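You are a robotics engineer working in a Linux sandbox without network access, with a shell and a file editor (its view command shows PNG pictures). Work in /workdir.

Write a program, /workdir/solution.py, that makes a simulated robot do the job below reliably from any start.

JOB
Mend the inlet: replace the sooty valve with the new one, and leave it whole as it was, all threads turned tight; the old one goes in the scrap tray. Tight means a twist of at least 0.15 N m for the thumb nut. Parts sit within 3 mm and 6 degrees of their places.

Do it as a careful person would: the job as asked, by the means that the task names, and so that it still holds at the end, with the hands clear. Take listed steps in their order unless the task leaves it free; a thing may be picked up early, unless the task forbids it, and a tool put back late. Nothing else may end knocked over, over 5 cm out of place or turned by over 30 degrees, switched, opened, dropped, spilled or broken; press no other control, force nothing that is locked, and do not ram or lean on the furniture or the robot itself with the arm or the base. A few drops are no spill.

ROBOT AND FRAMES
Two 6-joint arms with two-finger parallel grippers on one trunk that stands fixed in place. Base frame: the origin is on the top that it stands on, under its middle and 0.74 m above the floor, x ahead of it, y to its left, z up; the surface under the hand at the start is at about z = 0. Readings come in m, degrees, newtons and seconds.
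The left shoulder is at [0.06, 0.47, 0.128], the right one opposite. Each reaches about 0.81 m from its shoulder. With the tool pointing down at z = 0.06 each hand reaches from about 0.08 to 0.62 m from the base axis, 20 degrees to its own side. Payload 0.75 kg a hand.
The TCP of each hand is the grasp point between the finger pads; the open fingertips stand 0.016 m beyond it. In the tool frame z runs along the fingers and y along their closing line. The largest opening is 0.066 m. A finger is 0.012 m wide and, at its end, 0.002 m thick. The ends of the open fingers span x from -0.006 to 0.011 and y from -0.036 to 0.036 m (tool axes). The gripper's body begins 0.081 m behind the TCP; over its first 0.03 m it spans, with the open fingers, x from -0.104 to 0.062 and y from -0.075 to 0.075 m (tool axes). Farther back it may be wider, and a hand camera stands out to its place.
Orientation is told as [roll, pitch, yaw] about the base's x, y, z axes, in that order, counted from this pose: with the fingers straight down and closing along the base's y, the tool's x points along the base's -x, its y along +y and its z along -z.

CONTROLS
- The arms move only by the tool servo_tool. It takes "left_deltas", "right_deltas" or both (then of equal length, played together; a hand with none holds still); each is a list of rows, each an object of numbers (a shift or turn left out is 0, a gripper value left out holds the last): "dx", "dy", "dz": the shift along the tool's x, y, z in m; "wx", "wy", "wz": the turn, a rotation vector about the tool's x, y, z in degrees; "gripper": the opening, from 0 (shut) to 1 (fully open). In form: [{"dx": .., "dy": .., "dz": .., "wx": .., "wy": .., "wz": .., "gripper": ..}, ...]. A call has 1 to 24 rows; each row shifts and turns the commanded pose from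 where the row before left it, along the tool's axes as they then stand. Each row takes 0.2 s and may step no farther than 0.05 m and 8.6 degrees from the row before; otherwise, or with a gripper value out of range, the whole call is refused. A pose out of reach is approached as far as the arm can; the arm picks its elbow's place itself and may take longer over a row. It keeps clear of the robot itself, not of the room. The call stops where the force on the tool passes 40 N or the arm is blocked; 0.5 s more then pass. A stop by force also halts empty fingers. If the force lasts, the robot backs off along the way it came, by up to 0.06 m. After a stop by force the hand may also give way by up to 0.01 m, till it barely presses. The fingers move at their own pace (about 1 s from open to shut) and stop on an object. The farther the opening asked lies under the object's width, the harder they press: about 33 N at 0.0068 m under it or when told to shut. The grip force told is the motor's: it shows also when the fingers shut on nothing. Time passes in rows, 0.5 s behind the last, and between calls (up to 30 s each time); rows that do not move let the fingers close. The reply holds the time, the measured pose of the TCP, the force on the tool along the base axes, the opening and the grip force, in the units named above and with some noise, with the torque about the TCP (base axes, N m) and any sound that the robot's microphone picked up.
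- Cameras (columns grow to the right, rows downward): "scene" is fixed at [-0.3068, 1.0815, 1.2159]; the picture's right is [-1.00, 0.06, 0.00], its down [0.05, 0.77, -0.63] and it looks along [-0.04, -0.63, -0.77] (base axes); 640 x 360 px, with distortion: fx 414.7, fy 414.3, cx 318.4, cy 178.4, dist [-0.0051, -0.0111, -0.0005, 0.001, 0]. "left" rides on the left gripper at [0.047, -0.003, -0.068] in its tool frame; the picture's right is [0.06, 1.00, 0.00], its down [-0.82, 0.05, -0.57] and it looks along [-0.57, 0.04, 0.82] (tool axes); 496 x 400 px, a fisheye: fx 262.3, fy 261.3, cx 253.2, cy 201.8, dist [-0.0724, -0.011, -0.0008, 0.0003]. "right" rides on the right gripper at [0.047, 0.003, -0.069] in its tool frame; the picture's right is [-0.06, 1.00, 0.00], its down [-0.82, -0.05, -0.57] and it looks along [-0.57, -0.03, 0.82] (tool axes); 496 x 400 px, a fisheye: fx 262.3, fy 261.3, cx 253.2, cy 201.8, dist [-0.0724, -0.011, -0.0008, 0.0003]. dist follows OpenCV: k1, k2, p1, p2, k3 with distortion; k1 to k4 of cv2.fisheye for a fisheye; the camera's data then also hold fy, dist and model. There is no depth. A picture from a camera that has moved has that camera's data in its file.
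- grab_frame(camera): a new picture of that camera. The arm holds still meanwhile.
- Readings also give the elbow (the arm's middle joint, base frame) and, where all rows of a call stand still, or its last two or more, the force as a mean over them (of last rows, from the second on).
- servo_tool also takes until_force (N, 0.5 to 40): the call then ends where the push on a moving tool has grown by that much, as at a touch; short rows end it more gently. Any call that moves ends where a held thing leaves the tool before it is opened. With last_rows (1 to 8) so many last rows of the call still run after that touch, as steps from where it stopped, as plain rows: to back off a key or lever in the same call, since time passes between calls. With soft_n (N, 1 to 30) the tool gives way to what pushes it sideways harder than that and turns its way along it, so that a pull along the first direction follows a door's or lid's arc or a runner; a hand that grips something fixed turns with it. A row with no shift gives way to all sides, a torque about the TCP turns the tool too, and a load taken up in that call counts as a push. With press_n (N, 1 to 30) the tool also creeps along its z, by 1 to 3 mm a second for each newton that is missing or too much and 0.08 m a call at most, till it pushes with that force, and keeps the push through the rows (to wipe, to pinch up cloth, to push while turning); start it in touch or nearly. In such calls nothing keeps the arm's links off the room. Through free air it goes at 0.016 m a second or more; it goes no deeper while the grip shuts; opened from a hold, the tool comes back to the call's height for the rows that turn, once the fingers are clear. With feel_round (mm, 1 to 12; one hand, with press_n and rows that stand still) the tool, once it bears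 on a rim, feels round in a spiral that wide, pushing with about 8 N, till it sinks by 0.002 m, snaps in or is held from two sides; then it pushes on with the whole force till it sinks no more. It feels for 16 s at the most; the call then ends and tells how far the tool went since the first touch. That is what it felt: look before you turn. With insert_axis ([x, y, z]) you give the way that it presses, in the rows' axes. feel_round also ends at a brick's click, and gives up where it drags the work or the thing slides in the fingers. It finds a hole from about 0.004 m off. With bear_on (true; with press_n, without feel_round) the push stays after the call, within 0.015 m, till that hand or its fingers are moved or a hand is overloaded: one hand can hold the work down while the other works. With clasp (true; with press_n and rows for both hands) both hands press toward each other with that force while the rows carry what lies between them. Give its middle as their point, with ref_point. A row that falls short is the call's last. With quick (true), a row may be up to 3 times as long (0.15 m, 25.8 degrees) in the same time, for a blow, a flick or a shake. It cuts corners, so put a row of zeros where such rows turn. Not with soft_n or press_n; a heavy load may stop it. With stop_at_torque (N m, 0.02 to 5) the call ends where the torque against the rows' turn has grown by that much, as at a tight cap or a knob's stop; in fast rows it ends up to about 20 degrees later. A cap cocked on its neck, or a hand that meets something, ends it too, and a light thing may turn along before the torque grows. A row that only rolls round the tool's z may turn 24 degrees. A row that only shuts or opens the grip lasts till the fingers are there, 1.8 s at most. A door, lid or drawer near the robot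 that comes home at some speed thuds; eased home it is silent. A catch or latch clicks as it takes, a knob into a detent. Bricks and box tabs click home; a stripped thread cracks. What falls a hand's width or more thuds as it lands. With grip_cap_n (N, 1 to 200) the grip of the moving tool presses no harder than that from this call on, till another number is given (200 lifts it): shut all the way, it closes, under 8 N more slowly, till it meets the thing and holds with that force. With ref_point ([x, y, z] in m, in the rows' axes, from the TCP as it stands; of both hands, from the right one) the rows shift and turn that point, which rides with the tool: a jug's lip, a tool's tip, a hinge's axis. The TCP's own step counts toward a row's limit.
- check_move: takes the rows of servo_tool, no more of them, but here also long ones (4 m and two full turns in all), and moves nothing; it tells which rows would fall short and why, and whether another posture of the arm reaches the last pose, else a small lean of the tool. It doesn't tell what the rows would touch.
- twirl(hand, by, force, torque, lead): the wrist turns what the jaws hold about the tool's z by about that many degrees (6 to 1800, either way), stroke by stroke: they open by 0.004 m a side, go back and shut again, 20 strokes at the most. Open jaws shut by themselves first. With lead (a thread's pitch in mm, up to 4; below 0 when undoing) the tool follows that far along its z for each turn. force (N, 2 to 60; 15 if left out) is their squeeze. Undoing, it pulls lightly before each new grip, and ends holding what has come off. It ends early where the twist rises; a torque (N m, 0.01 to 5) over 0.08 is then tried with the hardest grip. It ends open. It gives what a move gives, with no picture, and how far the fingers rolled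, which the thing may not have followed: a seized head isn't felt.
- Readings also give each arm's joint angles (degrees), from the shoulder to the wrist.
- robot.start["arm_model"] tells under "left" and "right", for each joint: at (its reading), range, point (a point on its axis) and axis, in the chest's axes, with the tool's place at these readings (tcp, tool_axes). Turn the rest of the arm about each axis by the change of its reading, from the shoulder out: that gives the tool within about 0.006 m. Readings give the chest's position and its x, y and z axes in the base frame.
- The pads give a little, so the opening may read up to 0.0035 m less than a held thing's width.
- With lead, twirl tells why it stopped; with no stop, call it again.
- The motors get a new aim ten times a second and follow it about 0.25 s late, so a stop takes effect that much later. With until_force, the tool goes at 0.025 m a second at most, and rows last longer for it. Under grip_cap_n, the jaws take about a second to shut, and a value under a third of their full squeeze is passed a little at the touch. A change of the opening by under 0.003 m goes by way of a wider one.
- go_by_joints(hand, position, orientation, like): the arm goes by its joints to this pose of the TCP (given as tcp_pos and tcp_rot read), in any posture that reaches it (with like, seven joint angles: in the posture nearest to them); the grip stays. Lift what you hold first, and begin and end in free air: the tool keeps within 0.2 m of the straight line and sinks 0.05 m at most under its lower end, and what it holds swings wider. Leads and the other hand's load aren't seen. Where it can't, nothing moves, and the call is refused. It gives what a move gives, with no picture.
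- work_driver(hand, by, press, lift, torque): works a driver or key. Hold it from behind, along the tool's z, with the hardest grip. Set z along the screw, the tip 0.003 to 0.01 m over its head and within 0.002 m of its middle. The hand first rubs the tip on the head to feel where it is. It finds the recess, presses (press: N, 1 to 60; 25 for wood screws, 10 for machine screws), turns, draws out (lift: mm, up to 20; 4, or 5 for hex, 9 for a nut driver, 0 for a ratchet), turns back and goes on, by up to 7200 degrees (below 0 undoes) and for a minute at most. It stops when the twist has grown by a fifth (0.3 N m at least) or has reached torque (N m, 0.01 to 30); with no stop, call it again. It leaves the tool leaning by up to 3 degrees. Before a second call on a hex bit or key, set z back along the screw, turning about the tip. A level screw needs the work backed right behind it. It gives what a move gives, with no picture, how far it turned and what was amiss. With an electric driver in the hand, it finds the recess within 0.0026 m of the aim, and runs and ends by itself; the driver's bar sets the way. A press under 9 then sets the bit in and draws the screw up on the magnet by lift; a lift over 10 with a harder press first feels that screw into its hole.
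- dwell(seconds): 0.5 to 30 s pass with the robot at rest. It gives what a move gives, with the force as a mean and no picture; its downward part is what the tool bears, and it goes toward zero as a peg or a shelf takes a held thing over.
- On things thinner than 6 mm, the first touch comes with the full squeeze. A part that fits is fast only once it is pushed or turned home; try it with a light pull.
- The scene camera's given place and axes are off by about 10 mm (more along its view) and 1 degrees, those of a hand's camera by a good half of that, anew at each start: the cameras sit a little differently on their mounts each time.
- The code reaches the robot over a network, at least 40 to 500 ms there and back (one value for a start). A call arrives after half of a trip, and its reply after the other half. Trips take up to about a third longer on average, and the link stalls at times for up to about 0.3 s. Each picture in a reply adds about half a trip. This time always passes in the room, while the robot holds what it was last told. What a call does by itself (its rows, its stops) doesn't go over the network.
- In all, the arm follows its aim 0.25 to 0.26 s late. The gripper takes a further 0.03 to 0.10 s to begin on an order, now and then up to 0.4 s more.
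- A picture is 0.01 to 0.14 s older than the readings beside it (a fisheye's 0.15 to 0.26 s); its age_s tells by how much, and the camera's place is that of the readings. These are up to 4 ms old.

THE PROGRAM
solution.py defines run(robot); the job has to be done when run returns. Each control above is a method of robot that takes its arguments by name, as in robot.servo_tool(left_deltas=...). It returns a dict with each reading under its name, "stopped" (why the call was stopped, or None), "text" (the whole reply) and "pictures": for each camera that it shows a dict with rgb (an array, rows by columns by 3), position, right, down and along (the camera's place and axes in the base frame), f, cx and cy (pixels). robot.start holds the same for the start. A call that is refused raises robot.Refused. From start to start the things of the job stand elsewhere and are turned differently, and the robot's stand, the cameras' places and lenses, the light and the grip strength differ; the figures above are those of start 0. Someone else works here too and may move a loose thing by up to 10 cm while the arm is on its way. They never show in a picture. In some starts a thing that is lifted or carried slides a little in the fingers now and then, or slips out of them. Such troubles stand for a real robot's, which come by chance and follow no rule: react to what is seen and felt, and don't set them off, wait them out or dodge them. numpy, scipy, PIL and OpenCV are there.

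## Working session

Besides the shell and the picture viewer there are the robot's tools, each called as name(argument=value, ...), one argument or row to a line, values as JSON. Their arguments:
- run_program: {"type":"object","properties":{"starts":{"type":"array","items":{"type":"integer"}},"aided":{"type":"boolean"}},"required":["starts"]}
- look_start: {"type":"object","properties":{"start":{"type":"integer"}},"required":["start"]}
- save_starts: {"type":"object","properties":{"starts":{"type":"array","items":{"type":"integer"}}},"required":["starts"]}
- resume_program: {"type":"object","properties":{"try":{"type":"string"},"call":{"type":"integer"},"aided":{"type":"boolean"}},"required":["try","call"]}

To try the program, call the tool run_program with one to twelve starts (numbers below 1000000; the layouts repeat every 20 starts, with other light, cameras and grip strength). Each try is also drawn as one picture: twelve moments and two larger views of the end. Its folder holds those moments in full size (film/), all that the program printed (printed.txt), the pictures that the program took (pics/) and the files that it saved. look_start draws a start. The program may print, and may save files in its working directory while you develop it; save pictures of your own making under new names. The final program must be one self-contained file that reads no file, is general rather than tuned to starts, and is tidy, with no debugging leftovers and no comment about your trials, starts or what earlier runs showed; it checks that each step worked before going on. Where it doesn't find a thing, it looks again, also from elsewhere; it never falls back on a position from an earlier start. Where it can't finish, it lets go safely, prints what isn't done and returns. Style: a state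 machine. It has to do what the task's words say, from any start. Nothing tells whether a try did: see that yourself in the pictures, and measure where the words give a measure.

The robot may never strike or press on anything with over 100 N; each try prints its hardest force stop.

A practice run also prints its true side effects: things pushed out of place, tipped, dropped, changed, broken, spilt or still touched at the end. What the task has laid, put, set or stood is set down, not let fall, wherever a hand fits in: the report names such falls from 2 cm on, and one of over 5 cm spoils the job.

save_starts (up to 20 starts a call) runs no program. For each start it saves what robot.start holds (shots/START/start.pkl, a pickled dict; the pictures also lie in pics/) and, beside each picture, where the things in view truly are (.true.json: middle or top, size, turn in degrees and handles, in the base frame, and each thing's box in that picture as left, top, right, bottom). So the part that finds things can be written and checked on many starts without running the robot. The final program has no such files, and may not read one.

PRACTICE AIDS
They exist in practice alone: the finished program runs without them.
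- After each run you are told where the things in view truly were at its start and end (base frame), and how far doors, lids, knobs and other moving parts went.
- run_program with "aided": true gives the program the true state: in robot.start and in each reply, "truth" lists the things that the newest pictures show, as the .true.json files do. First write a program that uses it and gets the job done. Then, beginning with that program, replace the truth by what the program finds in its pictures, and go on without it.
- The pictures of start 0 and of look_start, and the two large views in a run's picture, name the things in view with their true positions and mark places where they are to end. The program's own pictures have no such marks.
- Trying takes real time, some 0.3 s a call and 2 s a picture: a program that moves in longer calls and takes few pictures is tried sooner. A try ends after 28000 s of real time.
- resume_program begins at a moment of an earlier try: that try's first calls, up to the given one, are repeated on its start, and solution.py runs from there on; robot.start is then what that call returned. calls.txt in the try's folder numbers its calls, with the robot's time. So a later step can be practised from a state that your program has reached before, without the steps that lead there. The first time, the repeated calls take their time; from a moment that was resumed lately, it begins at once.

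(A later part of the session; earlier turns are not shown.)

```bash
cd /workdir; cat src/75_nuts.py src/80_job.py; cat dev/hooks.py dev/chaos.py
```

```text
# ------------------------------------------------------------------ turning the nuts

SWING = 150             # the wrist rolls from this many degrees on one side to as many on the other
STROKE = PITCH * SWING / 180
TIGHT = 0.27            # N m, well over the 0.15 asked for


class Fitter(Hands):
    """Turning a nut that stands on a stud, stroke by stroke."""

    def height(self, nut):
        return nut.offset[2, 3] - NUT_SEATS[0][2, 3]

    def gauge(self, arm, nut):
        """Measures how high a nut stands on its stud."""
        fit = self.fit_part(arm, self.look(arm), nut, nut.place, spread((0.0004, 0.0004, 0.003), 0.5), 8)
        if fit.good < 20 or fit.share < 0.45:
            nut.lose()
            raise Trouble("a thumb nut is not seen on its stud")
        nut.offset = raised(nut.offset, (fit.place - nut.place)[2, 3])
        note('gauge', round(1000 * self.height(nut), 1))

    def on_stud(self, arm, nut, grasp):
        """The nut's pose on its stud, turned like the hand."""
        like = arm.pose @ inverse(grasp.T)
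        return shift(nut.place[:3, 3]) @ aligning(like[:3, 2], Z) @ pose(like[:3, :3])

    def regrip(self, arm, nut, grasp, roll, gauge, force=30):
        """Lets go of the nut, rolls the wrist back and grips it anew."""
        arm.grip(0.03)
        if not arm.roll(roll):
            raise Trouble(f"the {arm.name} hand cannot turn freely")
        self.housing.unsettle(0.0003)
        if gauge:
            self.gauge(arm, nut)
        arm.settle(self.on_stud(arm, nut, grasp) @ grasp.T, 0.0012)
        arm.grip(0, force)
        note('grip', arm.width, mm(gap(arm.pose, self.on_stud(arm, nut, grasp) @ grasp.T))[:3], arm.twist)
        if abs(arm.width - grasp.width + 0.001) > 0.004:
            raise Trouble("the fingers missed a thumb nut")

    def comes_off(self, arm, nut, grasp):
        """Pulls lightly at the gripped nut: takes it if it comes, and eases off if it holds."""
        before, place = arm.pose, self.on_stud(arm, nut, grasp)
        self.move(arm, arm.line(raised(before, 0.005), 0.003), touching=True)
        self.housing.unsettle(0.001)
        note('pull', mm(gap(arm.pose, before))[:3], arm.width, arm.twist)
        if (arm.pose - before)[2, 3] < 0.0025:
            arm.servo(arm.rows_to(arm.joints(before)))
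            return False
        nut.put(arm, arm.pose @ inverse(before) @ place)
        self.hold(arm, nut, grasp)
        return True

    def take_off(self, nut):
        [(arm, grasp, _)], place = self.approach(nut, self.parking(nut), 0.02)
        for stroke in range(16):
            self.regrip(arm, nut, grasp, SWING, gauge=stroke % 3 == 0)
            arm.roll(-SWING)
            nut.offset = raised(nut.offset, STROKE)
            if (self.height(nut) > THREAD + STROKE / 2 or stroke > 8) and self.comes_off(arm, nut, grasp):
                self.lift(arm, 0.015)
                return self.set_down(arm, place)
        raise Trouble("a thumb nut does not come off")

    def turn_on(self, arm):
        """One stroke clockwise; False if the nut came to a stop."""
        return all(arm.roll(to, 8, stop_at_torque=0.12) for to in (0, SWING)) and arm.twist < 0.12

    def put_on(self, nut):
        """Puts a nut on a free stud and turns it, and lets go only when its thread has caught."""
        arm, place = self.fetch(nut, [(0, self.housing.pose @ seat) for seat in self.seats(nut)], 0.018, seating=True)
        seat = min(self.seats(nut), key=lambda seat: distance(self.housing.pose @ seat, place)[0])
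        for _ in range(3):
            seat = min((seat @ turn(Z, yaw) for yaw in range(0, 360, 5)),
                       key=lambda T: abs(np.degrees(arm.joints(self.tool_for(nut, self.housing.pose @ T))[5]) + SWING))
            self.put_over_studs(arm, seat)
            if np.linalg.norm(nut.offset[:2, 3]) > 0.0025 or angle(nut.offset[:3, 2], -Z) > 5:
                raise Trouble("a thumb nut sits askew in the fingers")
            self.turn_on(arm)
            self.check_hold(arm)
            nut.put(self.housing, self.housing.pose @ raised(seat, nut.place[2, 3] - seat[2, 3]))
            note('true', self.height(nut))
            if self.height(nut) < THREAD + STROKE or not self.comes_off(arm, nut, nut.grasp):
                return self.withdraw(arm, 0.03)
            self.lift(arm, 0.012)
        raise Trouble("a thumb nut does not catch its thread")

    def wring(self, arm):
        """Turns a seated nut on, a little at a time, till the twist is enough."""
        for _ in range(12):
            arm.roll(np.degrees(arm.aim[5]) + 3)
            note('wring', np.degrees([arm.aim[5], arm.q[5]]).round(1), arm.twist, arm.width)
            if arm.twist >= TIGHT or arm.aim[5] > JOINT_HIGH[5]:
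                break
        return arm.twist >= TIGHT

    def run_down(self, nut):
        """Turns a nut down its stud and tight."""
        [(arm, grasp, _)], _ = self.approach(nut, [(0, nut.place)], 0)
        stops = 0
        for stroke in range(14):
            self.regrip(arm, nut, grasp, -SWING + 17 * stops, gauge=stroke % 3 == 0 or stops, force=30 + 5 * stops)
            self.move(arm, arm.line(raised(arm.pose, -0.002), 0.003), touching=True)
            before, free = arm.q[5], self.turn_on(arm)
            nut.offset = raised(nut.offset, PITCH * (before - arm.q[5]) / (2 * np.pi))
            if free:
                continue
            stops += 1
            if self.height(nut) < 0.002 and self.wring(arm):
                arm.roll(np.degrees(arm.q[5]))
                self.withdraw(arm, 0.03)
                self.housing.unsettle(0.001)
                self.gauge(arm, nut)
                return self.height(nut) < 0.0015
            if stops == 4:
                break
        self.withdraw(arm, 0.03)
        return False
# ------------------------------------------------------------------ the job

class Job(Fitter):
    """The state machine: each state is a method that gives the name of the next."""

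    def __init__(self, robot):
        super().__init__(robot)
        self.robot, self.surveyed, self.laid = robot, False, False
        self.tight, self.troubles, self.errands, self.looked = [], [], [], []

    def run(self, state="find_bench"):
        while state != "end":
            try:
                state = getattr(self, state)()
            except Awkward as awkward:
                self.errands.append(awkward.args)
                state = "rearrange" if len(self.errands) < 12 else "give_up"
            except (Trouble, self.robot.Refused) as trouble:
                print(f"{state}: {trouble}")
                note('TROUBLE', trouble)
                self.troubles.append(state)
                state = "give_up" if self.troubles.count(state) > 5 or len(self.troubles) > 15 else "recover"

    def find_bench(self):
        """Finds the housing roughly, in the first pictures or from farther viewpoints."""
        pictures = self.robot.start["pictures"]
        for arm in self.arms:
            arm.measure_mount(View(pictures[arm.name]))
        views = [(View(pictures[arm.name], arm.gains), arm.camera) for arm in self.arms]
        for x in (0.22, 0.36, None):
            score, bench = max((find_plate(*seen, (0.1, 0.5), (-0.25, 0.25), range(-30, 31, 10)) for seen in views),
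                               key=lambda found: found[0])
            if score > 0.45:
                break
            if x is None:
                print("Nothing is done: the housing is not to be seen.")
                return "end"
            for arm in self.arms:
                arm.follow(arm.line(downward((x, 0.14 * arm.side, 0.34))))
            views = [(arm.picture(), arm.camera) for arm in self.arms]
        for arm in self.arms:
            arm.calibration.bench = bench
        return "survey"

    def survey(self):
        """Each arm looks at the housing from two sides, which shows how the arm is bent."""
        for arm in self.arms[::-1]:
            self.take_turn(arm)
            self.travel(arm, self.reachable(arm, self.housing.pose @ downward((0.01, 0.06 * arm.side, 0.24))))
            self.find_housing(arm, first=not self.surveyed)
            self.travel(arm, self.reachable(arm, self.housing.pose @ downward((0, 0.06 * arm.side, 0.2), -70 * arm.side)))
            self.look(arm)
        self.surveyed = True
        return "choose"

    def choose(self):
        """The step that the state of the parts calls for."""
        if any(part.lost for part in self.parts):
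            return "search"
        if self.seated(self.old):
            if any(map(self.seated, self.nuts)):
                return "unscrew"
            return "lift_manifold" if self.seated(self.manifold) else "scrap_old"
        steps = [("scrap_old", self.laid and self.in_tray(self.old.middle)), ("fit_valve", self.seated(self.new)),
                 ("fit_manifold", self.seated(self.manifold)),
                 ("tighten", all(nut in self.tight for nut in self.nuts if self.seated(nut))),
                 ("start_nut", all(map(self.seated, self.nuts)))]
        return next((step for step, done in steps if not done), "inspect")

    def search(self):
        """Looks for a lost part from one more place: near where it was, closely at what resembles it, then all over."""
        part = next(part for part in self.parts if part.lost)
        if part.leads is None:
            last = part.middle * (1, 1, 0)
            spots = sorted((np.array([x, y, 0]) for x in (0.07, -0.16) for y in (-0.36, -0.18, 0, 0.18, 0.36)),
                           key=lambda spot: np.linalg.norm(spot - last))
            part.leads, self.looked = [(spot, 0.23) for spot in [last, last] + 2 * spots], []
        if not part.leads:
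            print(f"search: the {part.name} is nowhere to be seen")
            return "give_up"
        spot, height = part.leads.pop(0)
        before = [T for seen, was, T in self.looked if np.linalg.norm(seen - spot) < 0.03 and was == height]
        for arm, goal in self.vantages(spot, height):
            if all(distance(goal, T)[1] > 80 for T in before):
                self.looked.append((spot, height, goal))
                self.take_turn(arm)
                self.travel(arm, goal, FULL_OPENING)
                view = self.look(arm)
                if not (self.find_on_housing(arm, view, part) or self.locate(arm, view, part)):
                    known = [seen for seen, was, *_ in self.looked + part.leads if was < 0.2]
                    hints = [p for p in view.hints if sum(np.linalg.norm(p - seen) < 0.04 for seen in known) < 2]
                    part.leads[:0] = [(p, 0.12) for p in hints[:2]]
                note('found', part.name, not part.lost, mm(six(part.place)))
                break
        return "choose"

    def rearrange(self):
        """Lays a part that cannot be taken where it is wanted in a better place first."""
        part = self.errands[-1][0]
        if self.seated(part):
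            raise Trouble(f"no hand reaches the {part.name}")
        if part is self.old and self.in_tray(part.middle):
            self.laid = True
            return "choose"
        if not self.sources(part):
            self.improvise(part)
        place = self.stepping_stone(*self.errands[-1])
        if place is None:
            raise Trouble(f"no hand can get at the {part.name} as it lies")
        self.set_down(*self.fetch(part, [(0, place)], 0.02))
        return "choose"

    def unscrew(self):
        self.take_off(next(filter(self.seated, self.nuts)))
        return "choose"

    def lift_manifold(self):
        self.set_down(*self.fetch(self.manifold, self.parking(self.manifold), 0.02))
        return "choose"

    def scrap_old(self):
        places = [(0.2 * k + yaw % 180 / 60, self.tray.place @ self.old.resting(turn(Z, yaw) @ R, (0, 0), TRAY_FLOOR))
                  for k, R in enumerate(self.old.lying) for yaw in (0, 180)]
        self.laid = False
        arm, place = self.fetch(self.old, places, 0.04)
        in_tray, aside = inverse(self.tray.place) @ place, 0.03 * self.tool_for(self.old, place)[:3, 0] * (1, 1, 0)
        if not any(self.locate(arm, self.hover(arm, shift(aside) @ place, height), self.tray) for height in (0.045, 0.1)):
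            self.tray.lose()
            raise Trouble("the scrap tray is not where it was")
        self.set_down(arm, self.tray.place @ in_tray)
        self.locate(arm, self.look(arm), self.tray)
        self.laid = all(map(self.in_tray, apply(self.old.place, 0.9 * self.old.shape.corners)))
        return "choose"

    def fit_valve(self):
        self.seat_flange(self.new, VALVE_SEAT)
        return "choose"

    def fit_manifold(self):
        self.seat_flange(self.manifold, MANIFOLD_SEAT)
        return "choose"

    def start_nut(self):
        self.put_on(next(nut for nut in self.nuts if not self.seated(nut)))
        return "choose"

    def tighten(self):
        nut = next(nut for nut in self.nuts if self.seated(nut) and nut not in self.tight)
        if self.run_down(nut):
            self.tight.append(nut)
            return "choose"
        if self.height(nut) > 0.002:
            self.take_off(nut)
        raise Trouble("a thumb nut did not come tight")

    def inspect(self):
        """Sees that the old valve still lies in the tray, and takes the hands away."""
        arm = self.arms[int(self.tray.middle[1] < self.arms[0].base[1, 3])]
        self.take_turn(arm)
        self.travel(arm, self.reachable(arm, downward((*self.tray.middle[:2], 0.2))), FULL_OPENING)
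        view = self.look(arm)
        for part in (self.tray, self.old):
            if not self.locate(arm, view, part):
                part.lose()
        if self.choose() != "inspect":
            raise Trouble("the sooty valve is not seen in the tray")
        self.travel(arm, self.home(arm))
        print("Done: the new valve is in, both nuts are tight and the sooty valve lies in the scrap tray.")
        return "end"

    def recover(self):
        """Frees both hands, and looks the housing over anew."""
        self.setbacks.update(self.attempt)
        self.attempt = []
        for arm in sorted(self.arms, key=lambda arm: arm.load is not None):
            self.free_hand(arm)
            self.travel(arm, self.home(arm))
        return "survey"

    def free_hand(self, arm):
        part = arm.load
        if part:
            arm.grip(0, 35)
            if arm.width > max(part.grasp.width / 2, 0.002):
                self.move(arm, arm.line(self.reachable(arm, raised(arm.pose, 0.03)), 0.006))
                self.measure_hold(arm, self.look(arm))
                return self.put_away(arm)
            part.lose()
        if distance(arm.pose, self.home(arm))[0] > 0.05:
            self.withdraw(arm, arm.width + 0.01 if arm.squeeze > 3 else arm.width)
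        arm.load = None

    def give_up(self):
        """Lowers what is held till it rests, lets go and tells what is left."""
        for arm in self.arms:
            try:
                if arm.load:
                    self.touch_down(arm, arm.pose, arm.pose[2, 3])
                    self.release(arm, Table, arm.load.place)
                self.free_hand(arm)
                self.travel(arm, self.home(arm))
            except (Trouble, self.robot.Refused) as trouble:
                print(f"give_up: {trouble}")
        left = [("the sooty valve is not in the scrap tray", self.in_tray(self.old.middle) and not self.old.lost),
                ("the new valve is not fitted", self.seated(self.new)),
                ("the manifold is not on its seat", self.seated(self.manifold)),
                ("the nuts have not both been tightened", len(self.tight) == len(self.nuts))]
        print("Not finished:", "; ".join(text for text, done in left if not done) or "the last check failed")
        return "end"


def run(robot):
    Job(robot).run()
import pickle, traceback, time, base64, zlib
np.set_printoptions(linewidth=200, suppress=True, precision=4)
LOG = dict(calls=[], learn=[], fits=[], notes=[], moves=[])
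STATE = None
def mm(x): return np.r_[x[:3]*1e3, np.degrees(x[3:])].round(1) + 0
def note(*a):
    LOG['notes'].append('%d ' % Spy.n + ' '.join(' '.join(str(x) for x in a).split()).replace('[ ', '[').replace(' ]', ']'))
class Spy:
    n = 0
    def __init__(s, robot): s.r = robot; s.start = robot.start; s.Refused = robot.Refused
    def __getattr__(s, name):
        f = getattr(s.r, name)
        def call(**k):
            Spy.n += 1
            o = f(**k)
            c = {a: b for a, b in o.items() if a != 'pictures'}
            if 'pictures' in o: c['pictures'] = {h: {a: b for a, b in p.items() if a != 'rgb'} for h, p in o['pictures'].items()}
            LOG['calls'].append((Spy.n, name, k, c))
            return o
        return call
_pic = Arm.picture
def picture(s):
    v = _pic(s); v.id = (Spy.n, s.name); v.q = s.q.copy(); v.width = s.width; return v
Arm.picture = picture
_learn = Belief.learn
def learn(s, function, fit, floor):
    pred = function(s.x)
    _learn(s, function, fit, floor)
    LOG['learn'].append(dict(n=Spy.n, what=function.__name__, id=getattr(fit.view, 'id', None), q=getattr(fit.view, 'q', None), T=fit.T, info=fit.info, pull=fit.pull, pred=pred, post=function(s.x), x=s.x.copy(), good=fit.good, sought=fit.sought))
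Belief.learn = learn
_fit = Fit.__init__
def fit_init(s, view, lines, prior, *a, **k):
    _fit(s, view, lines, prior, *a, **k); s.view = view
    LOG['fits'].append(dict(id=getattr(view, 'id', None), prior=prior, T=s.T, good=s.good, sought=s.sought, score=s.score, px=view.pixels(apply(s.T, s.points)).astype(np.float32), misses=s.misses.astype(np.float32),
                            all=np.vstack([np.zeros((0, 2))]+[view.pixels(apply(s.T, l[0])) for l in lines(inverse(s.T)[:3, 3])]).astype(np.float32)))
Fit.__init__ = fit_init
_follow = Arm.follow
def follow(s, path, *a, **k):
    q0, t0 = s.q.copy(), s.pose
    r = _follow(s, path, *a, **k)
    LOG['moves'].append(dict(n=Spy.n, arm=s.name, q0=q0, goal=path[-1], q=s.q.copy(), miss=gap(s.pose, s.tool(path[-1])), way=gap(s.tool(path[-1]), t0), stopped=s.stopped, k=k))
    return r
Arm.follow = follow
def _wrap(name):
    f = getattr(Job, name)
    def g(s):
        note('==', name)
        robot = s.robot
        for a in s.arms + [s]: a.robot = None
        open('state_%03d.pkl' % Spy.n, 'wb').write(dumps((name, Spy.n, s)))
        for a in s.arms + [s]: a.robot = robot
        return f(s)
    setattr(Job, name, g)
import io
class _P(pickle.Pickler):
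    def persistent_id(s, o):
        return _NAMES.get(id(o))
class _U(pickle.Unpickler):
    def persistent_load(s, n): return eval(n)
_NAMES = {id(v): k for k, v in list(globals().items()) if isinstance(v, Shape) or (isinstance(v, type) and v.__module__ == Job.__module__) or k.endswith('_GRASPS')}
for _k in [k for k in _NAMES.values() if k.endswith('_GRASPS')]:
    for _i, _g in enumerate(globals()[_k]): _NAMES[id(_g)] = '%s[%d]' % (_k, _i)
def dumps(o):
    b = io.BytesIO(); _P(b).dump(o); return b.getvalue()
def loads(b): return _U(io.BytesIO(b)).load()
for _n in [n for n, f in vars(Job).items() if callable(f) and f.__code__.co_argcount == 1 and not n.startswith('_') and n != 'choose']: _wrap(_n)
_look = Bench.look
def look(s, arm, view=None, but=None):
    t0, h0, n = arm.pose, s.housing.pose, len(LOG['fits']); v = _look(s, arm, view, but)
    note('look', arm.name[0], ' '.join('%d/%d' % (f['good'], f['sought']) for f in LOG['fits'][n:]), 'corr', mm(gap(arm.pose, t0)), 'slid', mm(gap(s.housing.pose, h0))[[0, 1, 5]], 'at', (1000 * arm.pose[:3, 3]).round().astype(int)); return v
Bench.look = look
_fp = Bench.fit_part
def fit_part(s, arm, view, part, T, *a, **k):
    f = _fp(s, arm, view, part, T, *a, **k)
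    LOG['fits'][-1].update(part=part.name, gains=arm.gains, sound=f.sound)
    if f.sound or not (a[2:] or part.lost): note('  fit', part.name, '%d/%d' % (f.good, f.sought), 'moved', mm(gap(f.place, T)), 'tilt %.0f' % angle(f.place[:3, 2], Z))
    return f
Bench.fit_part = fit_part
_detour = Bench.detour
def detour(s, arm, goal, clear):
    t = time.process_time(); p = _detour(s, arm, goal, clear)
    note('detour', arm.name, p and len(p), 'top', p and round(max(arm.tool(q)[2, 3] for q in p), 2), np.degrees(arm.q).round(), np.degrees(arm.joints(goal)).round(), 'cpu %.1f' % (time.process_time() - t)); return p
Bench.detour = detour
_plan = Planner.plan
def plan(s, part, *a):
    t = time.process_time(); way = _plan(s, part, *a)
    if not way: note('plan', part.name, 'none at', mm(six(part.place)), 'cpu %.1f' % (time.process_time() - t)); return way
    holds, place = way
    note('plan', part.name, *['%s g%d %s' % (arm.name, part.grasps.index(g), (1000 * T[:3, 3]).round()) for arm, g, T in holds], 'to', (1000 * place[:3, 3]).round(), 'cpu %.1f' % (time.process_time() - t)); return way
Planner.plan = plan
def resume(robot):
    name, Spy.n, job = loads(zlib.decompress(base64.b64decode(STATE)))
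    for a in job.arms + [job]: a.robot = robot
    return job, name
def main(robot):
    if not STATE: return _run(robot)
    job, state = resume(robot)
    job.run(state)
_run = globals().get('run')
def run(robot):
    t = time.process_time()
    try: main(Spy(robot))
    except Exception: print(traceback.format_exc()[-1500:])
    pickle.dump(LOG, open('log.pkl', 'wb'))
    open('notes.txt', 'w').write('\n'.join(LOG['notes']) + '\n')
    print('calls', Spy.n, 'pics', sum(c[1] == 'grab_frame' for c in LOG['calls']), 'cpu %.0f' % (time.process_time() - t))
CH = dict(rng=None, fresh=False, drops=0, dropped=set())
_hold = Hands.hold
def hold(s, *a):
    CH['fresh'] = True
    return _hold(s, *a)
Hands.hold = hold
_travel = Bench.travel
def travel(s, arm, goal, opening=None):
    if CH['rng'] is None: CH['rng'] = np.random.default_rng(int(s.robot.start['pictures']['scene']['rgb'].astype(np.int64).sum()))
    rng, part = CH['rng'], arm.load
    if part and CH['fresh'] and distance(arm.pose, goal)[0] > 0.08:
        CH['fresh'] = False
        key = (s.parts.index(part), s.laid)
        if key not in CH['dropped'] and rng.random() < (0.22 if part in s.nuts else 0.4) and CH['drops'] < 3:
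            path = s.route(arm, goal, opening)
            if path:
                CH['drops'] += 1; CH['dropped'].add(key)
                d = rng.uniform(0.02, 0.18)
                k = next((i for i, q in enumerate(path) if distance(arm.tool(q), arm.pose)[0] > d), len(path) // 2)
                s.move(arm, path[:k + 1])
                note('DROP', part.name, (1000 * part.middle).round())
                arm.grip(arm.width + 0.014); arm.grip(0, 35)
                raise Trouble('dropped the ' + part.name)
    return _travel(s, arm, goal, opening)
Bench.travel = travel
```

```bash
cd /workdir; cat dev/off.py dev/show.py dev/sum.sh dev/sub.py dev/t19.py; wc -l dev/mock.py; cat dev/mock.py
```

```text
"""offline: from off import *; job,name=load('runs/007_start0/state_013.pkl')"""
import glob,sys,os
sys.path.insert(0,'/workdir/dev')
for _f in sorted(glob.glob('/workdir/src/*.py'))+['/workdir/dev/hooks.py']: exec(compile(open(_f).read(),_f,'exec'))
from mont import mont
def load(f):
    name,n,job=loads(open(f,'rb').read()); return job,name
def runlog(run):
    d=sorted(glob.glob('/workdir/runs/%s*'%run))[0]; L=pickle.load(open(d+'/log.pkl','rb'))
    num=lambda f:int(os.path.basename(f).split('_')[0])
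    fs=[f for f in sorted(glob.glob(d+'/pics/*.png'),key=num) if num(f)>0]
    cs=[c for c in L['calls'] if c[1]=='grab_frame']; L['pics']={}
    for f,c in zip(fs[-len(cs):],cs):
        p=dict(list(c[3]['pictures'].values())[0]); p['rgb']=cv2.imread(f)[:,:,::-1].copy(); L['pics'][c[0]]=p
    return L
def drawfit(v,fits,s=2,lines=None):
    im=cv2.resize(np.clip(v.rgb[:,:,::-1],0,255).astype(np.uint8),None,fx=s,fy=s,interpolation=cv2.INTER_CUBIC)
    for f in fits:
        if lines:
            for l in lines(inverse(f.T)[:3,3]):
                for a in v.pixels(apply(f.T,l[0])): cv2.circle(im,tuple(((a+.5)*s-.5).round().astype(int)),1,(255,0,255),-1)
        for a,e in zip(v.pixels(apply(f.T,f.points)),f.misses):
            cv2.circle(im,tuple(((a+.5)*s-.5).round().astype(int)),1,(0,255,0) if abs(e)<.7 else (0,255,255) if e>0 else (0,0,255),-1)
    return im
def wire(im,v,T,pts,s,col=(255,0,255),closed=True):
    pts=np.asarray(pts,float)
    if closed: pts=np.vstack([pts,pts[:1]])
    q=np.vstack([np.linspace(a,b,8) for a,b in zip(pts,pts[1:])])
    cv2.polylines(im,[(((v.pixels(apply(T,q))+.5)*s-.5)*8).round().astype(np.int32)],False,col,1,cv2.LINE_AA,shift=3)
def zoom(v,s): return cv2.resize(np.clip(v.rgb[:,:,::-1],0,255).astype(np.uint8),None,fx=s,fy=s,interpolation=cv2.INTER_CUBIC)
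def crop(im,c,h):
    im=cv2.copyMakeBorder(im,2*h,2*h,2*h,2*h,0); x,y=np.clip(np.asarray(c).astype(int)+2*h,h,np.array(im.shape[1::-1])-h); return im[y-h:y+h,x-h:x+h].copy()
def benchfit(L,n): return [f for f in L['fits'] if f['id'] and f['id'][0]==n][0]['T']
"""python3 dev/show.py RUN ids [-s scale] [-c cols] [-k crop] : pictures with the last fits drawn"""
import sys,glob,pickle,cv2,numpy as np,argparse
sys.path.insert(0,'/workdir/dev')
from mont import mont
a=argparse.ArgumentParser();a.add_argument('run');a.add_argument('ids',nargs='*');a.add_argument('-c',type=int,default=3);a.add_argument('-s',type=float,default=1.3);a.add_argument('-k',type=int,nargs=4);a.add_argument('-n',action='store_true');a.add_argument('-o',default='tmp/m.png');a.add_argument('-m',type=int,default=3)
a=a.parse_args()
d=sorted(glob.glob('runs/%s*'%a.run))[0]
L=pickle.load(open(d+'/log.pkl','rb'))
fs=sorted(glob.glob(d+'/pics/*.png'),key=lambda f:int(f.split('/')[-1].split('_')[0]))
num=lambda f:int(f.split('/')[-1].split('_')[0])
calls=[c[0] for c in L['calls'] if c[1]=='grab_frame'];fs=[f for f in fs if num(f)>0];order=dict(zip(fs,calls));fs=list(order);num=order.get
if a.ids: fs=[f for i in a.ids for f in fs if int(i.split('-')[0])<=num(f)<=int(i.split('-')[-1])]
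ims=[];s=a.s
for f in fs:
    im=cv2.resize(cv2.imread(f),None,fx=s,fy=s,interpolation=cv2.INTER_CUBIC)
    F=[x for x in L['fits'] if x['id'] and x['id'][0]==num(f) and x.get('keep',True)][-a.m:]
    if not a.n:
      for x in F:
        for p in x['all']: cv2.circle(im,tuple(((p+.5)*s-.5).round().astype(int)),1,(255,0,255),-1)
        for p,e in zip(x['px'],x['misses']): cv2.circle(im,tuple(((p+.5)*s-.5).round().astype(int)),1,(0,255,0) if abs(e)<1 else (0,255,255) if e>0 else (0,0,255),-1)
    if a.k: im=im[int(a.k[1]*s):int(a.k[3]*s),int(a.k[0]*s):int(a.k[2]*s)].copy()
    cv2.putText(im,str(num(f))+f.split('_')[-1][0]+' '+' '.join('%d/%d'%(x['good'],x['sought']) for x in F),(3,14),0,0.5,(0,255,255),1)
    ims.append(im)
mont(ims,a.o,a.c)
for d in /workdir/runs/$1*; do echo "#### $(basename $d)"; grep -E "${2:-==|TROUBLE}" $d/notes.txt | cut -c1-${3:-130} | sed 's/== //' | tr '\n' '|'; echo; done
def sub(f,*pairs):
    s=open(f).read()
    for a,b in zip(pairs[::2],pairs[1::2]):
        assert a in s,(f,a)
        s=s.replace(a,b)
    open(f,'w').write(s)
def cut(f,a,b,new):
    s=open(f).read(); i=s.index(a); j=s.index(b,i) if b else len(s)
    open(f,'w').write(s[:i]+new+s[j:])
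import pickle,glob,sys,numpy as np,re
for d in sorted(glob.glob('/workdir/runs/%s*'%sys.argv[1])):
    L=pickle.load(open(d+'/log.pkl','rb')); h=None
    for n,name,k,c in L['calls']:
        for t in c.get('truth',[]):
            if t['name']=='inlet housing' and h is None: h=np.array(t['centre'])*(1,1,0)
    for x in L['notes']:
        if ' DROP ' in x or 'left the tool' in x:
            n0=int(x.split()[0]); f=next((y for y in L['notes'] if int(y.split()[0])>n0 and ' found ' in y and 'True' in y),'')
            tries=sum(1 for y in L['notes'] if n0<int(y.split()[0])<=int((f or '9999').split()[0]) and ' found ' in y)
            print(d.split('start')[-1],x[:42],'->',tries,f[:80])
112 dev/mock.py
"""kinematic mock: python3 dev/mock.py layouts N.. | drop PART seed count"""
from off import *
import off,pickle,json,time
from t11 import fake
class V: anchored=True; shows_load=True; hints=[]
WAY=[0]
def follow(s,path,touching=False,opening=None):
    for q in path:
        if s.load: WAY[0]+=np.linalg.norm((s.tool(q)-s.pose)[:3,3])
        s.q=np.array(q)
    s.aim=s.q.copy()
    if opening is not None: s.width=opening
    return True
def grip(s,o,f=0): s.width=o; s.squeeze=0; return True
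def roll(s,to,*a,**k): s.q=np.r_[s.q[:5],np.radians(to)]; s.aim=s.q.copy(); return True
Arm.follow,Arm.grip,Arm.roll=follow,grip,roll
Bench.look=lambda s,arm,view=None,but=None:V()
Bench.locate=lambda s,a,v,p:True
Bench.measure_play=lambda s,a,p:None
Bench.measure_hold=lambda s,a,v:True
class F: sound=True
def fp(s,a,v,p,T,*x): f=F(); f.place=T; return f
Bench.fit_part=fp
def foh(s,a,v,p): p.put(s.housing,p.place); return True
Bench.find_on_housing=foh
def close(s,arm,part,g): arm.width=g.width-.0005; s.hold(arm,part,g)
Hands.close=close
def td(s,arm,goal,b): arm.follow(arm.line(goal)); return True
Hands.touch_down=td
def take_off(s,nut):
    [(arm,g,_)],place=s.approach(nut,s.parking(nut),.02); arm.roll(-SWING)
    nut.put(arm,raised(s.on_stud(arm,nut,g),.0)); close(s,arm,nut,g); s.lift(arm,.027); s.set_down(arm,place)
def run_down(s,nut):
    [(arm,g,_)],_=s.approach(nut,[(0,nut.place)],0); nut.offset=raised(nut.offset,-s.height(nut)); s.withdraw(arm,.03); return True
Fitter.take_off,Fitter.run_down=take_off,run_down
Fitter.turn_on=lambda s,a:a.roll(SWING)
Fitter.comes_off=lambda *a:False
off.dumps=lambda o:b''
os.makedirs('/tmp/mock',exist_ok=True)
def layout(n,sgn=1):
    os.chdir('/workdir'); job,th,h=fake(n); os.chdir('/tmp/mock'); v=th['new valve']; c=np.array(v['centre'])-h
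    job.new.put(Table,job.new.resting(turn(Z,v['yaw']-90)@turn(Y,sgn*v['tilt']),c,v['foot_top_z'][0]+(0.002 if v['tilt']<20 else 0.016 if v['tilt']<60 else 0.004)))
    for a in job.arms: a.follow([a.joints(job.home(a))])
    return job
def go(job,stop=lambda s:False):
    out=[]; LOG['notes'].clear()
    while True:
        st=job.choose()
        if st=='inspect' or stop(st): return out
        WAY[0]=0; t=time.process_time()
        try:
            try: getattr(job,st)()
            except Awkward as e:
                job.errands.append(e.args); st='REARR'
                if len(job.errands)>6: raise Trouble('too many rearrangements')
                job.rearrange()
                for p in job.parts:
                    if p.lost: p.put(Table,raised(p.place,-min(c[2]-job.ground(c) for c in apply(p.place,p.shape.corners))))
        except Awkward: return out+['%s FAIL awkward'%st]
        except Trouble as e: return out+['%s FAIL %s'%(st,e)]
        if st!='tighten': out.append('%s %.2f'%(st[:9],WAY[0]))
if __name__=='__main__' and sys.argv[1]=='layouts':
    for n in map(int,sys.argv[2:]):
        job=layout(n,1 if n<100 else -1); t=time.process_time(); o=go(job)
        print(n,job.arms[0].base[:2,3].round(2),' '.join(x.split(' ',1)[1] for x in o),'|',' '.join(x.split(' to ')[1].split(' cpu')[0] for x in LOG['notes'] if ' plan ' in x and ' to ' in x)[:48].replace('.',''),'%.0fs'%(time.process_time()-t),flush=True)
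def stable(part,com):
    h=ConvexHull(part.shape.corners); eq=np.unique(h.equations.round(3),axis=0); out=[]
    # roll from random directions down to a local minimum of the centre's height
    rng=np.random.default_rng(0); P=part.shape.corners-com
    from scipy.optimize import minimize
    for _ in range(150):
        d=unit(rng.normal(size=3))
        for s in np.geomspace(.1,.002,400):
            c=unit(d+s*rng.normal(size=(12,3))); hh=(P@c.T).max(0)
            if hh.min()<(P@d).max(): d=c[hh.argmin()]
        for o in out:
            if angle(o[0],d)<6: o[1]+=1; break
        else: out.append([d,1])
    return sorted(out,key=lambda o:-o[1])
COM=dict(nut=(0,0,.0225),manifold=(-.008,0,.011),new=(0,0,0),old=(0,0,0))
def scenario(kind,rng,lies):
    n=int(rng.integers(20)); job=layout(n); H=job.housing
    for p in job.nuts+[job.manifold]:
        c,T=min(job.parking(p),key=lambda o:o[0]+rng.random()*.5); p.put(Table,T)
    if kind!='old': job.old.put(Table,job.tray.place@job.old.resting(np.eye(4),(0,0),TRAY_FLOOR)); job.laid=True
    if kind in('nut','manifold'): job.new.put(H,VALVE_SEAT)
    if kind=='nut':
        job.manifold.put(H,MANIFOLD_SEAT)
        if rng.random()<.5: job.nuts[1].put(H,NUT_SEATS[rng.integers(2)]); job.tight.append(job.nuts[1])
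    part=job.nuts[0] if kind=='nut' else getattr(job,kind)
    w=np.array([l[1] for l in lies],float)
    while True:
        d=lies[rng.choice(len(lies),p=w/w.sum())][0]
        if kind=='nut': d=np.array([np.hypot(*d[:2]),0,d[2]])
        p=np.r_[rng.uniform(-.22,.15),rng.uniform(-.33,.33 if kind!='old' else .1),0]
        T=part.resting(turn(Z,rng.uniform(0,360))@aligning(d,-Z),p,job.ground(p)); part.put(Table,T)
        pts=apply(T,part.skin)
        if job.open_ground(p) and min(s.clearance(apply(b,pts)) for s,b in job.obstacles(job.arms[0],[part]))>-.0005 and pts[:,0].max()<.16 and not(kind=='old' and job.in_tray(p)): return n,job,part,p,d
if __name__=='__main__' and sys.argv[1]=='drop':
    kind=sys.argv[2]; job=layout(0); lies=stable(job.nuts[0] if kind=='nut' else getattr(job,kind),np.array(COM[kind]))
    if kind!='nut': print([(l[0].round(2).tolist(),l[1]) for l in lies])
    ok=hand=rear=0
    for seed in range(int(sys.argv[3]),int(sys.argv[4])):
        n,job,part,p,d=scenario(kind,np.random.default_rng(seed),lies); k=[0]
        want=dict(nut='start_nut',manifold='fit_manifold',new='fit_valve',old='scrap_old')[kind]
        o=go(job,lambda st:job.seated(part) or (kind=='old' and job.in_tray(part.middle)))
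        plans=[x for x in LOG['notes'] if ' plan ' in x]
        for x in LOG['notes']:
            if ' detour ' in x: print('   ',seed,x[:130])
        if 'FAIL' in o[-1]: print(seed,'L%d'%n,(p[:2]*1000).round(),'down',d.round(2),'z->',part.place[:3,2].round(1),o[-1][:70],flush=True)
        else: ok+=1; rear+=len(job.errands); hand+=any('left' in x and 'right' in x for x in plans)
    print(kind,'ok',ok,'handovers',hand,'rearrangements',rear)
```

```bash
cd /workdir; for s in 18 22 30; do echo "=== $s"; grep -E "TROUBLE|DROP|== |found|plan" runs/021_start$s/notes.txt | cut -c1-150 | awk '{printf "%s | ", $0} END {print ""}' | cut -c1-4200; done
```

```text
=== 18
0 == find_bench | 0 == survey | 10 == search | 13 found scrap tray True [-46.2 -172.8 9.6 -0.5 -0.1 0.5] | 13 == search | 16 found new valve True [-43.9 111.8 37.4 1.3 -0.7 -86.2] | 16 == unscrew | 16 plan thumb nut left g10 [-0. 38. 117.] to [-165. 280. 0.] cpu 0.4 | 73 == unscrew | 73 plan thumb nut right g2 [-0. -38. 117.] to [70. -160. 12.] cpu 0.9 | 133 == lift_manifold | 133 plan manifold left g56 [-1. 0. 111.] to [14. 330. 0.] cpu 0.4 | 148 DROP manifold [50. 167. 137.] | 150 TROUBLE dropped the manifold | 150 == recover | 155 == survey | 164 == search | 166 found manifold True [61.6 167.2 46.4 -0.3 -175.9 0.9] | 166 == scrap_old | 166 plan sooty valve right g57 [-1. 0. 104.] to [-46. -173. 40.] cpu 2.7 | 188 == fit_valve | 188 plan new valve left g42 [-44. 112. 37.] right g67 [-100. 0. 127.] to [-1. 0. 104.] cpu 8.3 | 217 DROP new valve [-6. -39. 161.] | 219 TROUBLE dropped the new valve | 219 == recover | 225 == survey | 234 == search | 236 found new valve True [-158.1 -52.4 16.2 -71.3 -6.4 -150.] | 236 == fit_valve | 236 plan new valve right g6 [-158. -52. 16.] left g61 [-102. -2. 128.] to [-0. 0.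 104.] cpu 7.6 | 284 == fit_manifold | 284 plan manifold left g2 [62. 167. 46.] right g57 [-87. 210. 111.] to [-0. 0. 111.] cpu 7.6 | 287 TROUBLE the manifold is not where it was | 287 == recover | 291 == survey | 300 == search | 302 found manifold True [60.8 165.9 46.3 0.6 -175.4 -0.3] | 302 == fit_manifold | 302 plan manifold left g16 [61. 166. 46.] right g56 [-14. 135. 161.] to [-1. -1. 111.] cpu 10.5 | 305 TROUBLE the manifold is not where it was | 305 == recover | 310 == survey | 319 == search | 321 found manifold True [60.8 165.6 45.3 0.3 -175.6 0.6] | 321 == fit_manifold | 321 plan manifold left g17 [61. 166. 45.] right g58 [-107. 23. 233.] to [-1. -1. 111.] cpu 9.7 | 337 TROUBLE the manifold is not seen in the other hand | 337 == recover | 360 == survey | 369 == fit_manifold | 369 plan manifold left g57 [19. 327. 0.] to [-1. -1. 111.] cpu 0.5 | 414 == start_nut | 414 plan thumb nut left g10 [-165. 280. 0.] to [-1. 37. 117.] cpu 0.7 | 445 == tighten | 445 plan thumb nut left g5 [-1. 37. 121.] to [-1. 37. 121.] cpu 0.5 | 512 == start_nut | 512 plan thumb nut right g2 [70. -160. 12.] to [-0. -39. 117.] cpu 1.1 | 537 == tighten | 537 plan thumb nut right g9 [1. -38. 122.] to [1. -38. 122.] cpu 0.8 | 599 == inspect | 
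=== 22
0 == find_bench | 0 == survey | 10 == search | 13 found scrap tray True [-48.1 -172.9 8.5 0.1 0.3 -0.1] | 13 == search | 16 found new valve False [-30. 170. 0. 0. 0. 0.] | 16 == search | 19 found new valve True [-140.6 199.1 21. 14.4 -78.8 15.4] | 19 == unscrew | 19 plan thumb nut right g3 [-0. 38. 117.] to [70. -160. 12.] cpu 1.2 | 81 == unscrew | 81 plan thumb nut right g2 [-0. -38. 117.] to [70. -330. 0.] cpu 0.5 | 143 DROP thumb nut [72. -162. 158.] | 145 TROUBLE dropped the thumb nut | 145 == recover | 151 == survey | 160 == search | 163 found thumb nut False [72.2 -162.1 135.5 -1.1 0.7 106.6] | 163 == search | 165 found thumb nut True [72.2 -212.5 49.8 -142.1 109.7 0.2] | 165 == lift_manifold | 165 plan manifold right g56 [-0. -0. 111.] to [14. -330. 0.] cpu 0.3 | 183 == scrap_old | 183 plan sooty valve right g57 [-0. -0. 104.] to [-48. -173. 39.] cpu 3.2 | 194 DROP sooty valve [-14. -71. 175.] | 196 TROUBLE dropped the sooty valve | 196 == recover | 201 == survey | 210 == search | 213 found sooty valve True [-46.9 -149.7 34. 19.6 -50.3 40.9] | 213 == scrap_old | 213 plan sooty valve right g34 [-43. -146. 33.] to [-55. -173. 35.] cpu 2.1 | 238 == fit_valve | 238 plan new valve left g19 [-141. 199. 21.] right g60 [-20. 202. 127.] to [-0. -0. 104.] cpu 8.2 | 265 DROP new valve [-26. 104. 134.] | 267 TROUBLE dropped the new valve | 267 == recover | 273 == survey | 282 == search | 284 found new valve True [-0.6 151.7 28.4 -55.4 22. 124.7] | 284 == fit_valve | 284 plan new valve left g10 [6. 145. 27.] right g65 [-22. -119. 128.] to [-0. -0. 104.] cpu 13.4 | 351 == fit_manifold | 351 plan manifold right g56 [14. -330. 0.] to [-0. -0. 111.] cpu 0.5 | 383 == start_nut | 383 plan thumb nut right g3 [70. -160. 12.] to [-0. 38. 117.] cpu 0.9 | 438 == tighten | 438 plan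 thumb nut right g10 [-0. 38. 123.] to [-0. 38. 123.] cpu 0.8 | 511 == start_nut | 511 plan thumb nut none at [72.2 -212.5 49.8 -142.1 109.7 0.2] cpu 0.4 | 511 == rearrange | 511 plan thumb nut none at [70. -160. 48. -154.9 -91.7 0.] cpu 0.5 | 511 plan thumb nut none at [-165. -280. 36. -154.9 -91.7 0.] cpu 0.3 | 511 plan thumb nut none at [70. -160. 48. -25.5 178.2 0.] cpu 0.6 | 511 plan thumb nut none at [0. -330. 36. -154.9 -91.7 0.] cpu 0.4 | 511 plan thumb nut none at [-165. -280. 36. 44.7 174.4 0.] cpu 0.4 | 511 plan thumb nut left g201 [-165. 200. 36.] right g5 [-34. 227. 238.] to [0. -38. 117.] cpu 10.7 | 511 plan thumb nut right g164 [72. -212. 50.] to [-165. 200. 36.] cpu 0.6 | 536 == start_nut | 536 plan thumb nut left g196 [-167. 201. 37.] right g5 [-34. 226. 238.] to [0. -38. 117.] cpu 15.7 | 536 TROUBLE the right arm finds no clear way | 536 == recover | 539 TROUBLE the right arm finds no clear way | 539 == recover | 545 == survey | 554 == start_nut | 554 plan thumb nut left g194 [-167. 201. 37.] right g3 [-34. 226. 238.] to [0. -38. 117.] cpu 15.4 | 600 == tighten | 600 plan thumb nut right g10 [1. -38. 122.] to [1. -38. 122.] cpu 0.4 | 662 == inspect | 
=== 30
0 == find_bench | 0 == survey | 10 == search | 13 found scrap tray False [-50. -175. 0. 0. 0. 0.] | 13 == search | 16 found scrap tray True [-43.1 -175.8 12.3 0. 0. 0.] | 16 == search | 19 found new valve True [16.2 152.9 29.9 -25.7 -44.5 -56.2] | 19 == unscrew | 19 plan thumb nut left g10 [0. 38. 117.] to [-210. 200. 0.] cpu 0.5 | 73 == unscrew | 73 plan thumb nut right g2 [-0. -38. 117.] to [-165. -120. 0.] cpu 0.4 | 136 == lift_manifold | 136 plan manifold left g56 [-0. 0. 111.] to [-151. 0. 0.] cpu 0.1 | 158 == scrap_old | 158 plan sooty valve right g65 [-0. 0. 104.] to [-43. -176. 42.] cpu 1.6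 | 171 DROP sooty valve [-6. -111. 203.] | 173 TROUBLE dropped the sooty valve | 173 == recover | 178 == survey | 187 == search | 190 found sooty valve True [-26.2 -218.5 40.5 -3.8 -21.9 -23.] | 190 == scrap_old | 190 plan sooty valve right g57 [-26. -219. 40.] to [-43. -176. 42.] cpu 1.5 | 206 TROUBLE the scrap tray is not where it was | 206 == recover | 229 == survey | 238 == search | 241 found scrap tray False [-43.1 -175.8 12.3 0. 0. 0.] | 241 == search | 244 found scrap tray True [-49. -176.7 11.8 0.1 0. -0.5] | 244 == scrap_old | 244 plan sooty valve none at [-165.7 -240.1 0.6 -1.1 -0.6 -0.4] cpu 0.7 | 244 == rearrange | 244 plan sooty valve right g56 [-210. -280. 26.] to [-49. -177. 42.] cpu 2.4 | 244 plan sooty valve right g109 [-166. -240. 1.] to [-210. -280. 26.] cpu 1.1 | 271 == scrap_old | 271 plan sooty valve right g120 [-211. -280. 0.] to [-49. -177. 42.] cpu 1.1 | 302 == fit_valve | 302 plan new valve right g36 [21. 145. 29.] left g58 [-100. -1. 127.] to [0. 0. 104.] cpu 7.5 | 312 DROP new valve [16. 146. 119.] | 314 TROUBLE dropped the new valve | 314 == recover | 320 == survey | 329 == search | 331 found new valve True [-3.3 131.5 29.6 1.6 -52.3 3.8] | 331 == fit_valve | 331 plan new valve left g47 [-3. 132. 30.] right g62 [-102. 2. 129.] to [0. 0. 104.] cpu 9.8 | 382 == fit_manifold | 382 plan manifold left g56 [-151. -1. -1.] to [0. 0. 111.] cpu 1.0 | 414 == start_nut | 414 plan thumb nut left g10 [-210. 199. 0.] to [1. 38. 117.] cpu 0.9 | 440 == tighten | 440 plan thumb nut left g5 [1. 38. 122.] to [1. 38. 122.] cpu 0.6 | 507 == start_nut | 507 plan thumb nut right g2 [-165. -120. 0.] to [0. -37. 117.] cpu 1.7 | 535 == tighten | 535 plan thumb nut right g9 [1. -37. 122.] to [1. -37. 122.] cpu 0.4 | 601 == inspect | 
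```

```bash
cd /workdir; python3 dev/show.py 021_start18 286 287 302 304 305 336 337 -c 3 -s 1.2; grep -E "^(28[4-7]|30[2-5]|33[0-7]) " runs/021_start18/notes.txt | cut -c1-170 | head -50
```

```text
284 look l 84/94 corr [0. -0.2 0. -0.1 0. 0.] slid [0.1 0. 0.] at [-2 8 150]
284 fit new valve 163/187 moved [-0.4 -0.7 -0.1 0.1 0.4 -0.1] tilt 0
284 == fit_manifold
284 plan manifold left g2 [62. 167. 46.] right g57 [-87. 210. 111.] to [-0. 0. 111.] cpu 7.6
287 look l 36/48 corr [0.7 0.3 0.1 0.1 -0.2 -0.1] slid [0. -0.1 0.1] at [64 229 75]
287 fit manifold 67/129 moved [-2.1 -1.1 0.9 1.3 -3.8 0.5] tilt 179
287 fit manifold 9/133 moved [-0.8 2.2 0.3 -3.9 2.6 -1.4] tilt 145
287 fit manifold 23/138 moved [3.2 -1.8 1.4 -0.3 4.8 11.1] tilt 149
287 fit manifold 24/121 moved [1.3 -4.9 -3.7 8.8 3.3 1.8] tilt 156
287 fit manifold 19/140 moved [0.4 1. 6.9 3. -2.9 3.8] tilt 153
287 fit manifold 14/134 moved [2.1 -0.6 -1.4 -3.6 -1.7 1.7] tilt 147
287 fit manifold 7/131 moved [-1.1 0. -0.5 0.9 -2. -4.8] tilt 151
287 fit manifold 11/112 moved [-3.8 5.4 3.5 -0.6 0.8 3.2] tilt 90
287 fit manifold 8/100 moved [-3.6 3.8 6.2 -0.9 1. 1.8] tilt 90
287 fit manifold 6/63 moved [-0.4 -1.4 1.9 -0.4 0. -0.5] tilt 90
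287 fit manifold 6/65 moved [-2.5 -0.8 0.5 0. -1.3 -3.6] tilt 89
287 fit manifold 12/86 moved [-3. 2.7 2. 6.5 -2. 1.] tilt 94
287 fit manifold 12/96 moved [-1.5 8.4 4.8 -0.9 0.8 8.8] tilt 90
287 TROUBLE the manifold is not where it was
287 == recover
302 look l 49/52 corr [-0.1 0.4 -0.8 0.1 0.1 0.1] slid [0. 0. 0.] at [-28 225 233]
302 fit manifold 39/54 moved [4.9 2.3 4.9 0.1 27.1 0.5] tilt 175
302 fit manifold 40/57 moved [6.3 0.2 1.2 0.3 23.1 11.8] tilt 177
302 found manifold True [60.8 165.9 46.3 0.6 -175.4 -0.3]
302 == fit_manifold
302 plan manifold left g16 [61. 166. 46.] right g56 [-14. 135. 161.] to [-1. -1. 111.] cpu 10.5
305 look l 23/34 corr [0. 0. 0. 0. 0. 0.] slid [0. 0. 0.] at [61 226 78]
305 fit manifold 41/98 moved [-1.4 2.1 0.6 -0.3 -4.2 0.1] tilt 180
305 fit manifold 5/84 moved [2.6 1.4 1.2 0.9 0.3 -1.4] tilt 89
305 fit manifold 3/76 moved [1.7 1.3 -2.6 0.2 -1.3 -0.3] tilt 91
305 fit manifold 3/82 moved [0. 3.3 1.4 -0.6 -0.8 -0.2] tilt 91
305 fit manifold 3/90 moved [-1.4 -0.9 -0.4 2.9 0.5 0.8] tilt 89
305 fit manifold 8/74 moved [2.8 -0.8 -1.1 -0.7 7.9 7.6] tilt 92
305 fit manifold 7/78 moved [-0.7 -2.6 2.8 0. 3.4 -0.5] tilt 90
305 fit manifold 0/0 moved [0. 0. 0. 0. 0. 0.] tilt 90
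305 fit manifold 0/3 moved [0. 0. 0. 0. 0. 0.] tilt 90
305 fit manifold 2/20 moved [-3.4 2.4 3.1 -0.7 -0.7 0.] tilt 1
305 fit manifold 0/0 moved [0. 0. 0. 0. 0. 0.] tilt 149
305 TROUBLE the manifold is not where it was
305 == recover
330 close 0.0462 0.046
333 look l 16/23 corr [0. 0. 0. 0. 0. 0.] slid [0. 0. 0.] at [58 191 75]
333 fit manifold 79/132 moved [1.6 -2.2 -0.4 -0.7 -0.7 3.1] tilt 179
333 fit manifold 68/119 moved [1.7 -2.2 -0.4 -0.9 -0.5 3.1] tilt 179
333 fit manifold 69/124 moved [1.7 -2.2 -0.4 -0.8 -0.6 3.1] tilt 179
333 fit manifold 76/129 moved [1.8 -3.7 -0.6 -0.1 -0.6 3.2] tilt 179
333 fit manifold 75/131 moved [1.8 -3.7 -0.5 -0.1 -0.5 3.2] tilt 179
333 hold 0.0456 [-2.2 0.3 0.2 -0.7 -0.7 -3.1]
337 look r 97/102 corr [1.5 -0.7 -1.5 -0.5 -0.5 -0.9] slid [0.1 -0.2 0.1] at [-79 -39 246]
337 fit manifold 42/124 moved [-0.2 -0.7 -0.1 -3.2 -1. 1.8] tilt 92
```

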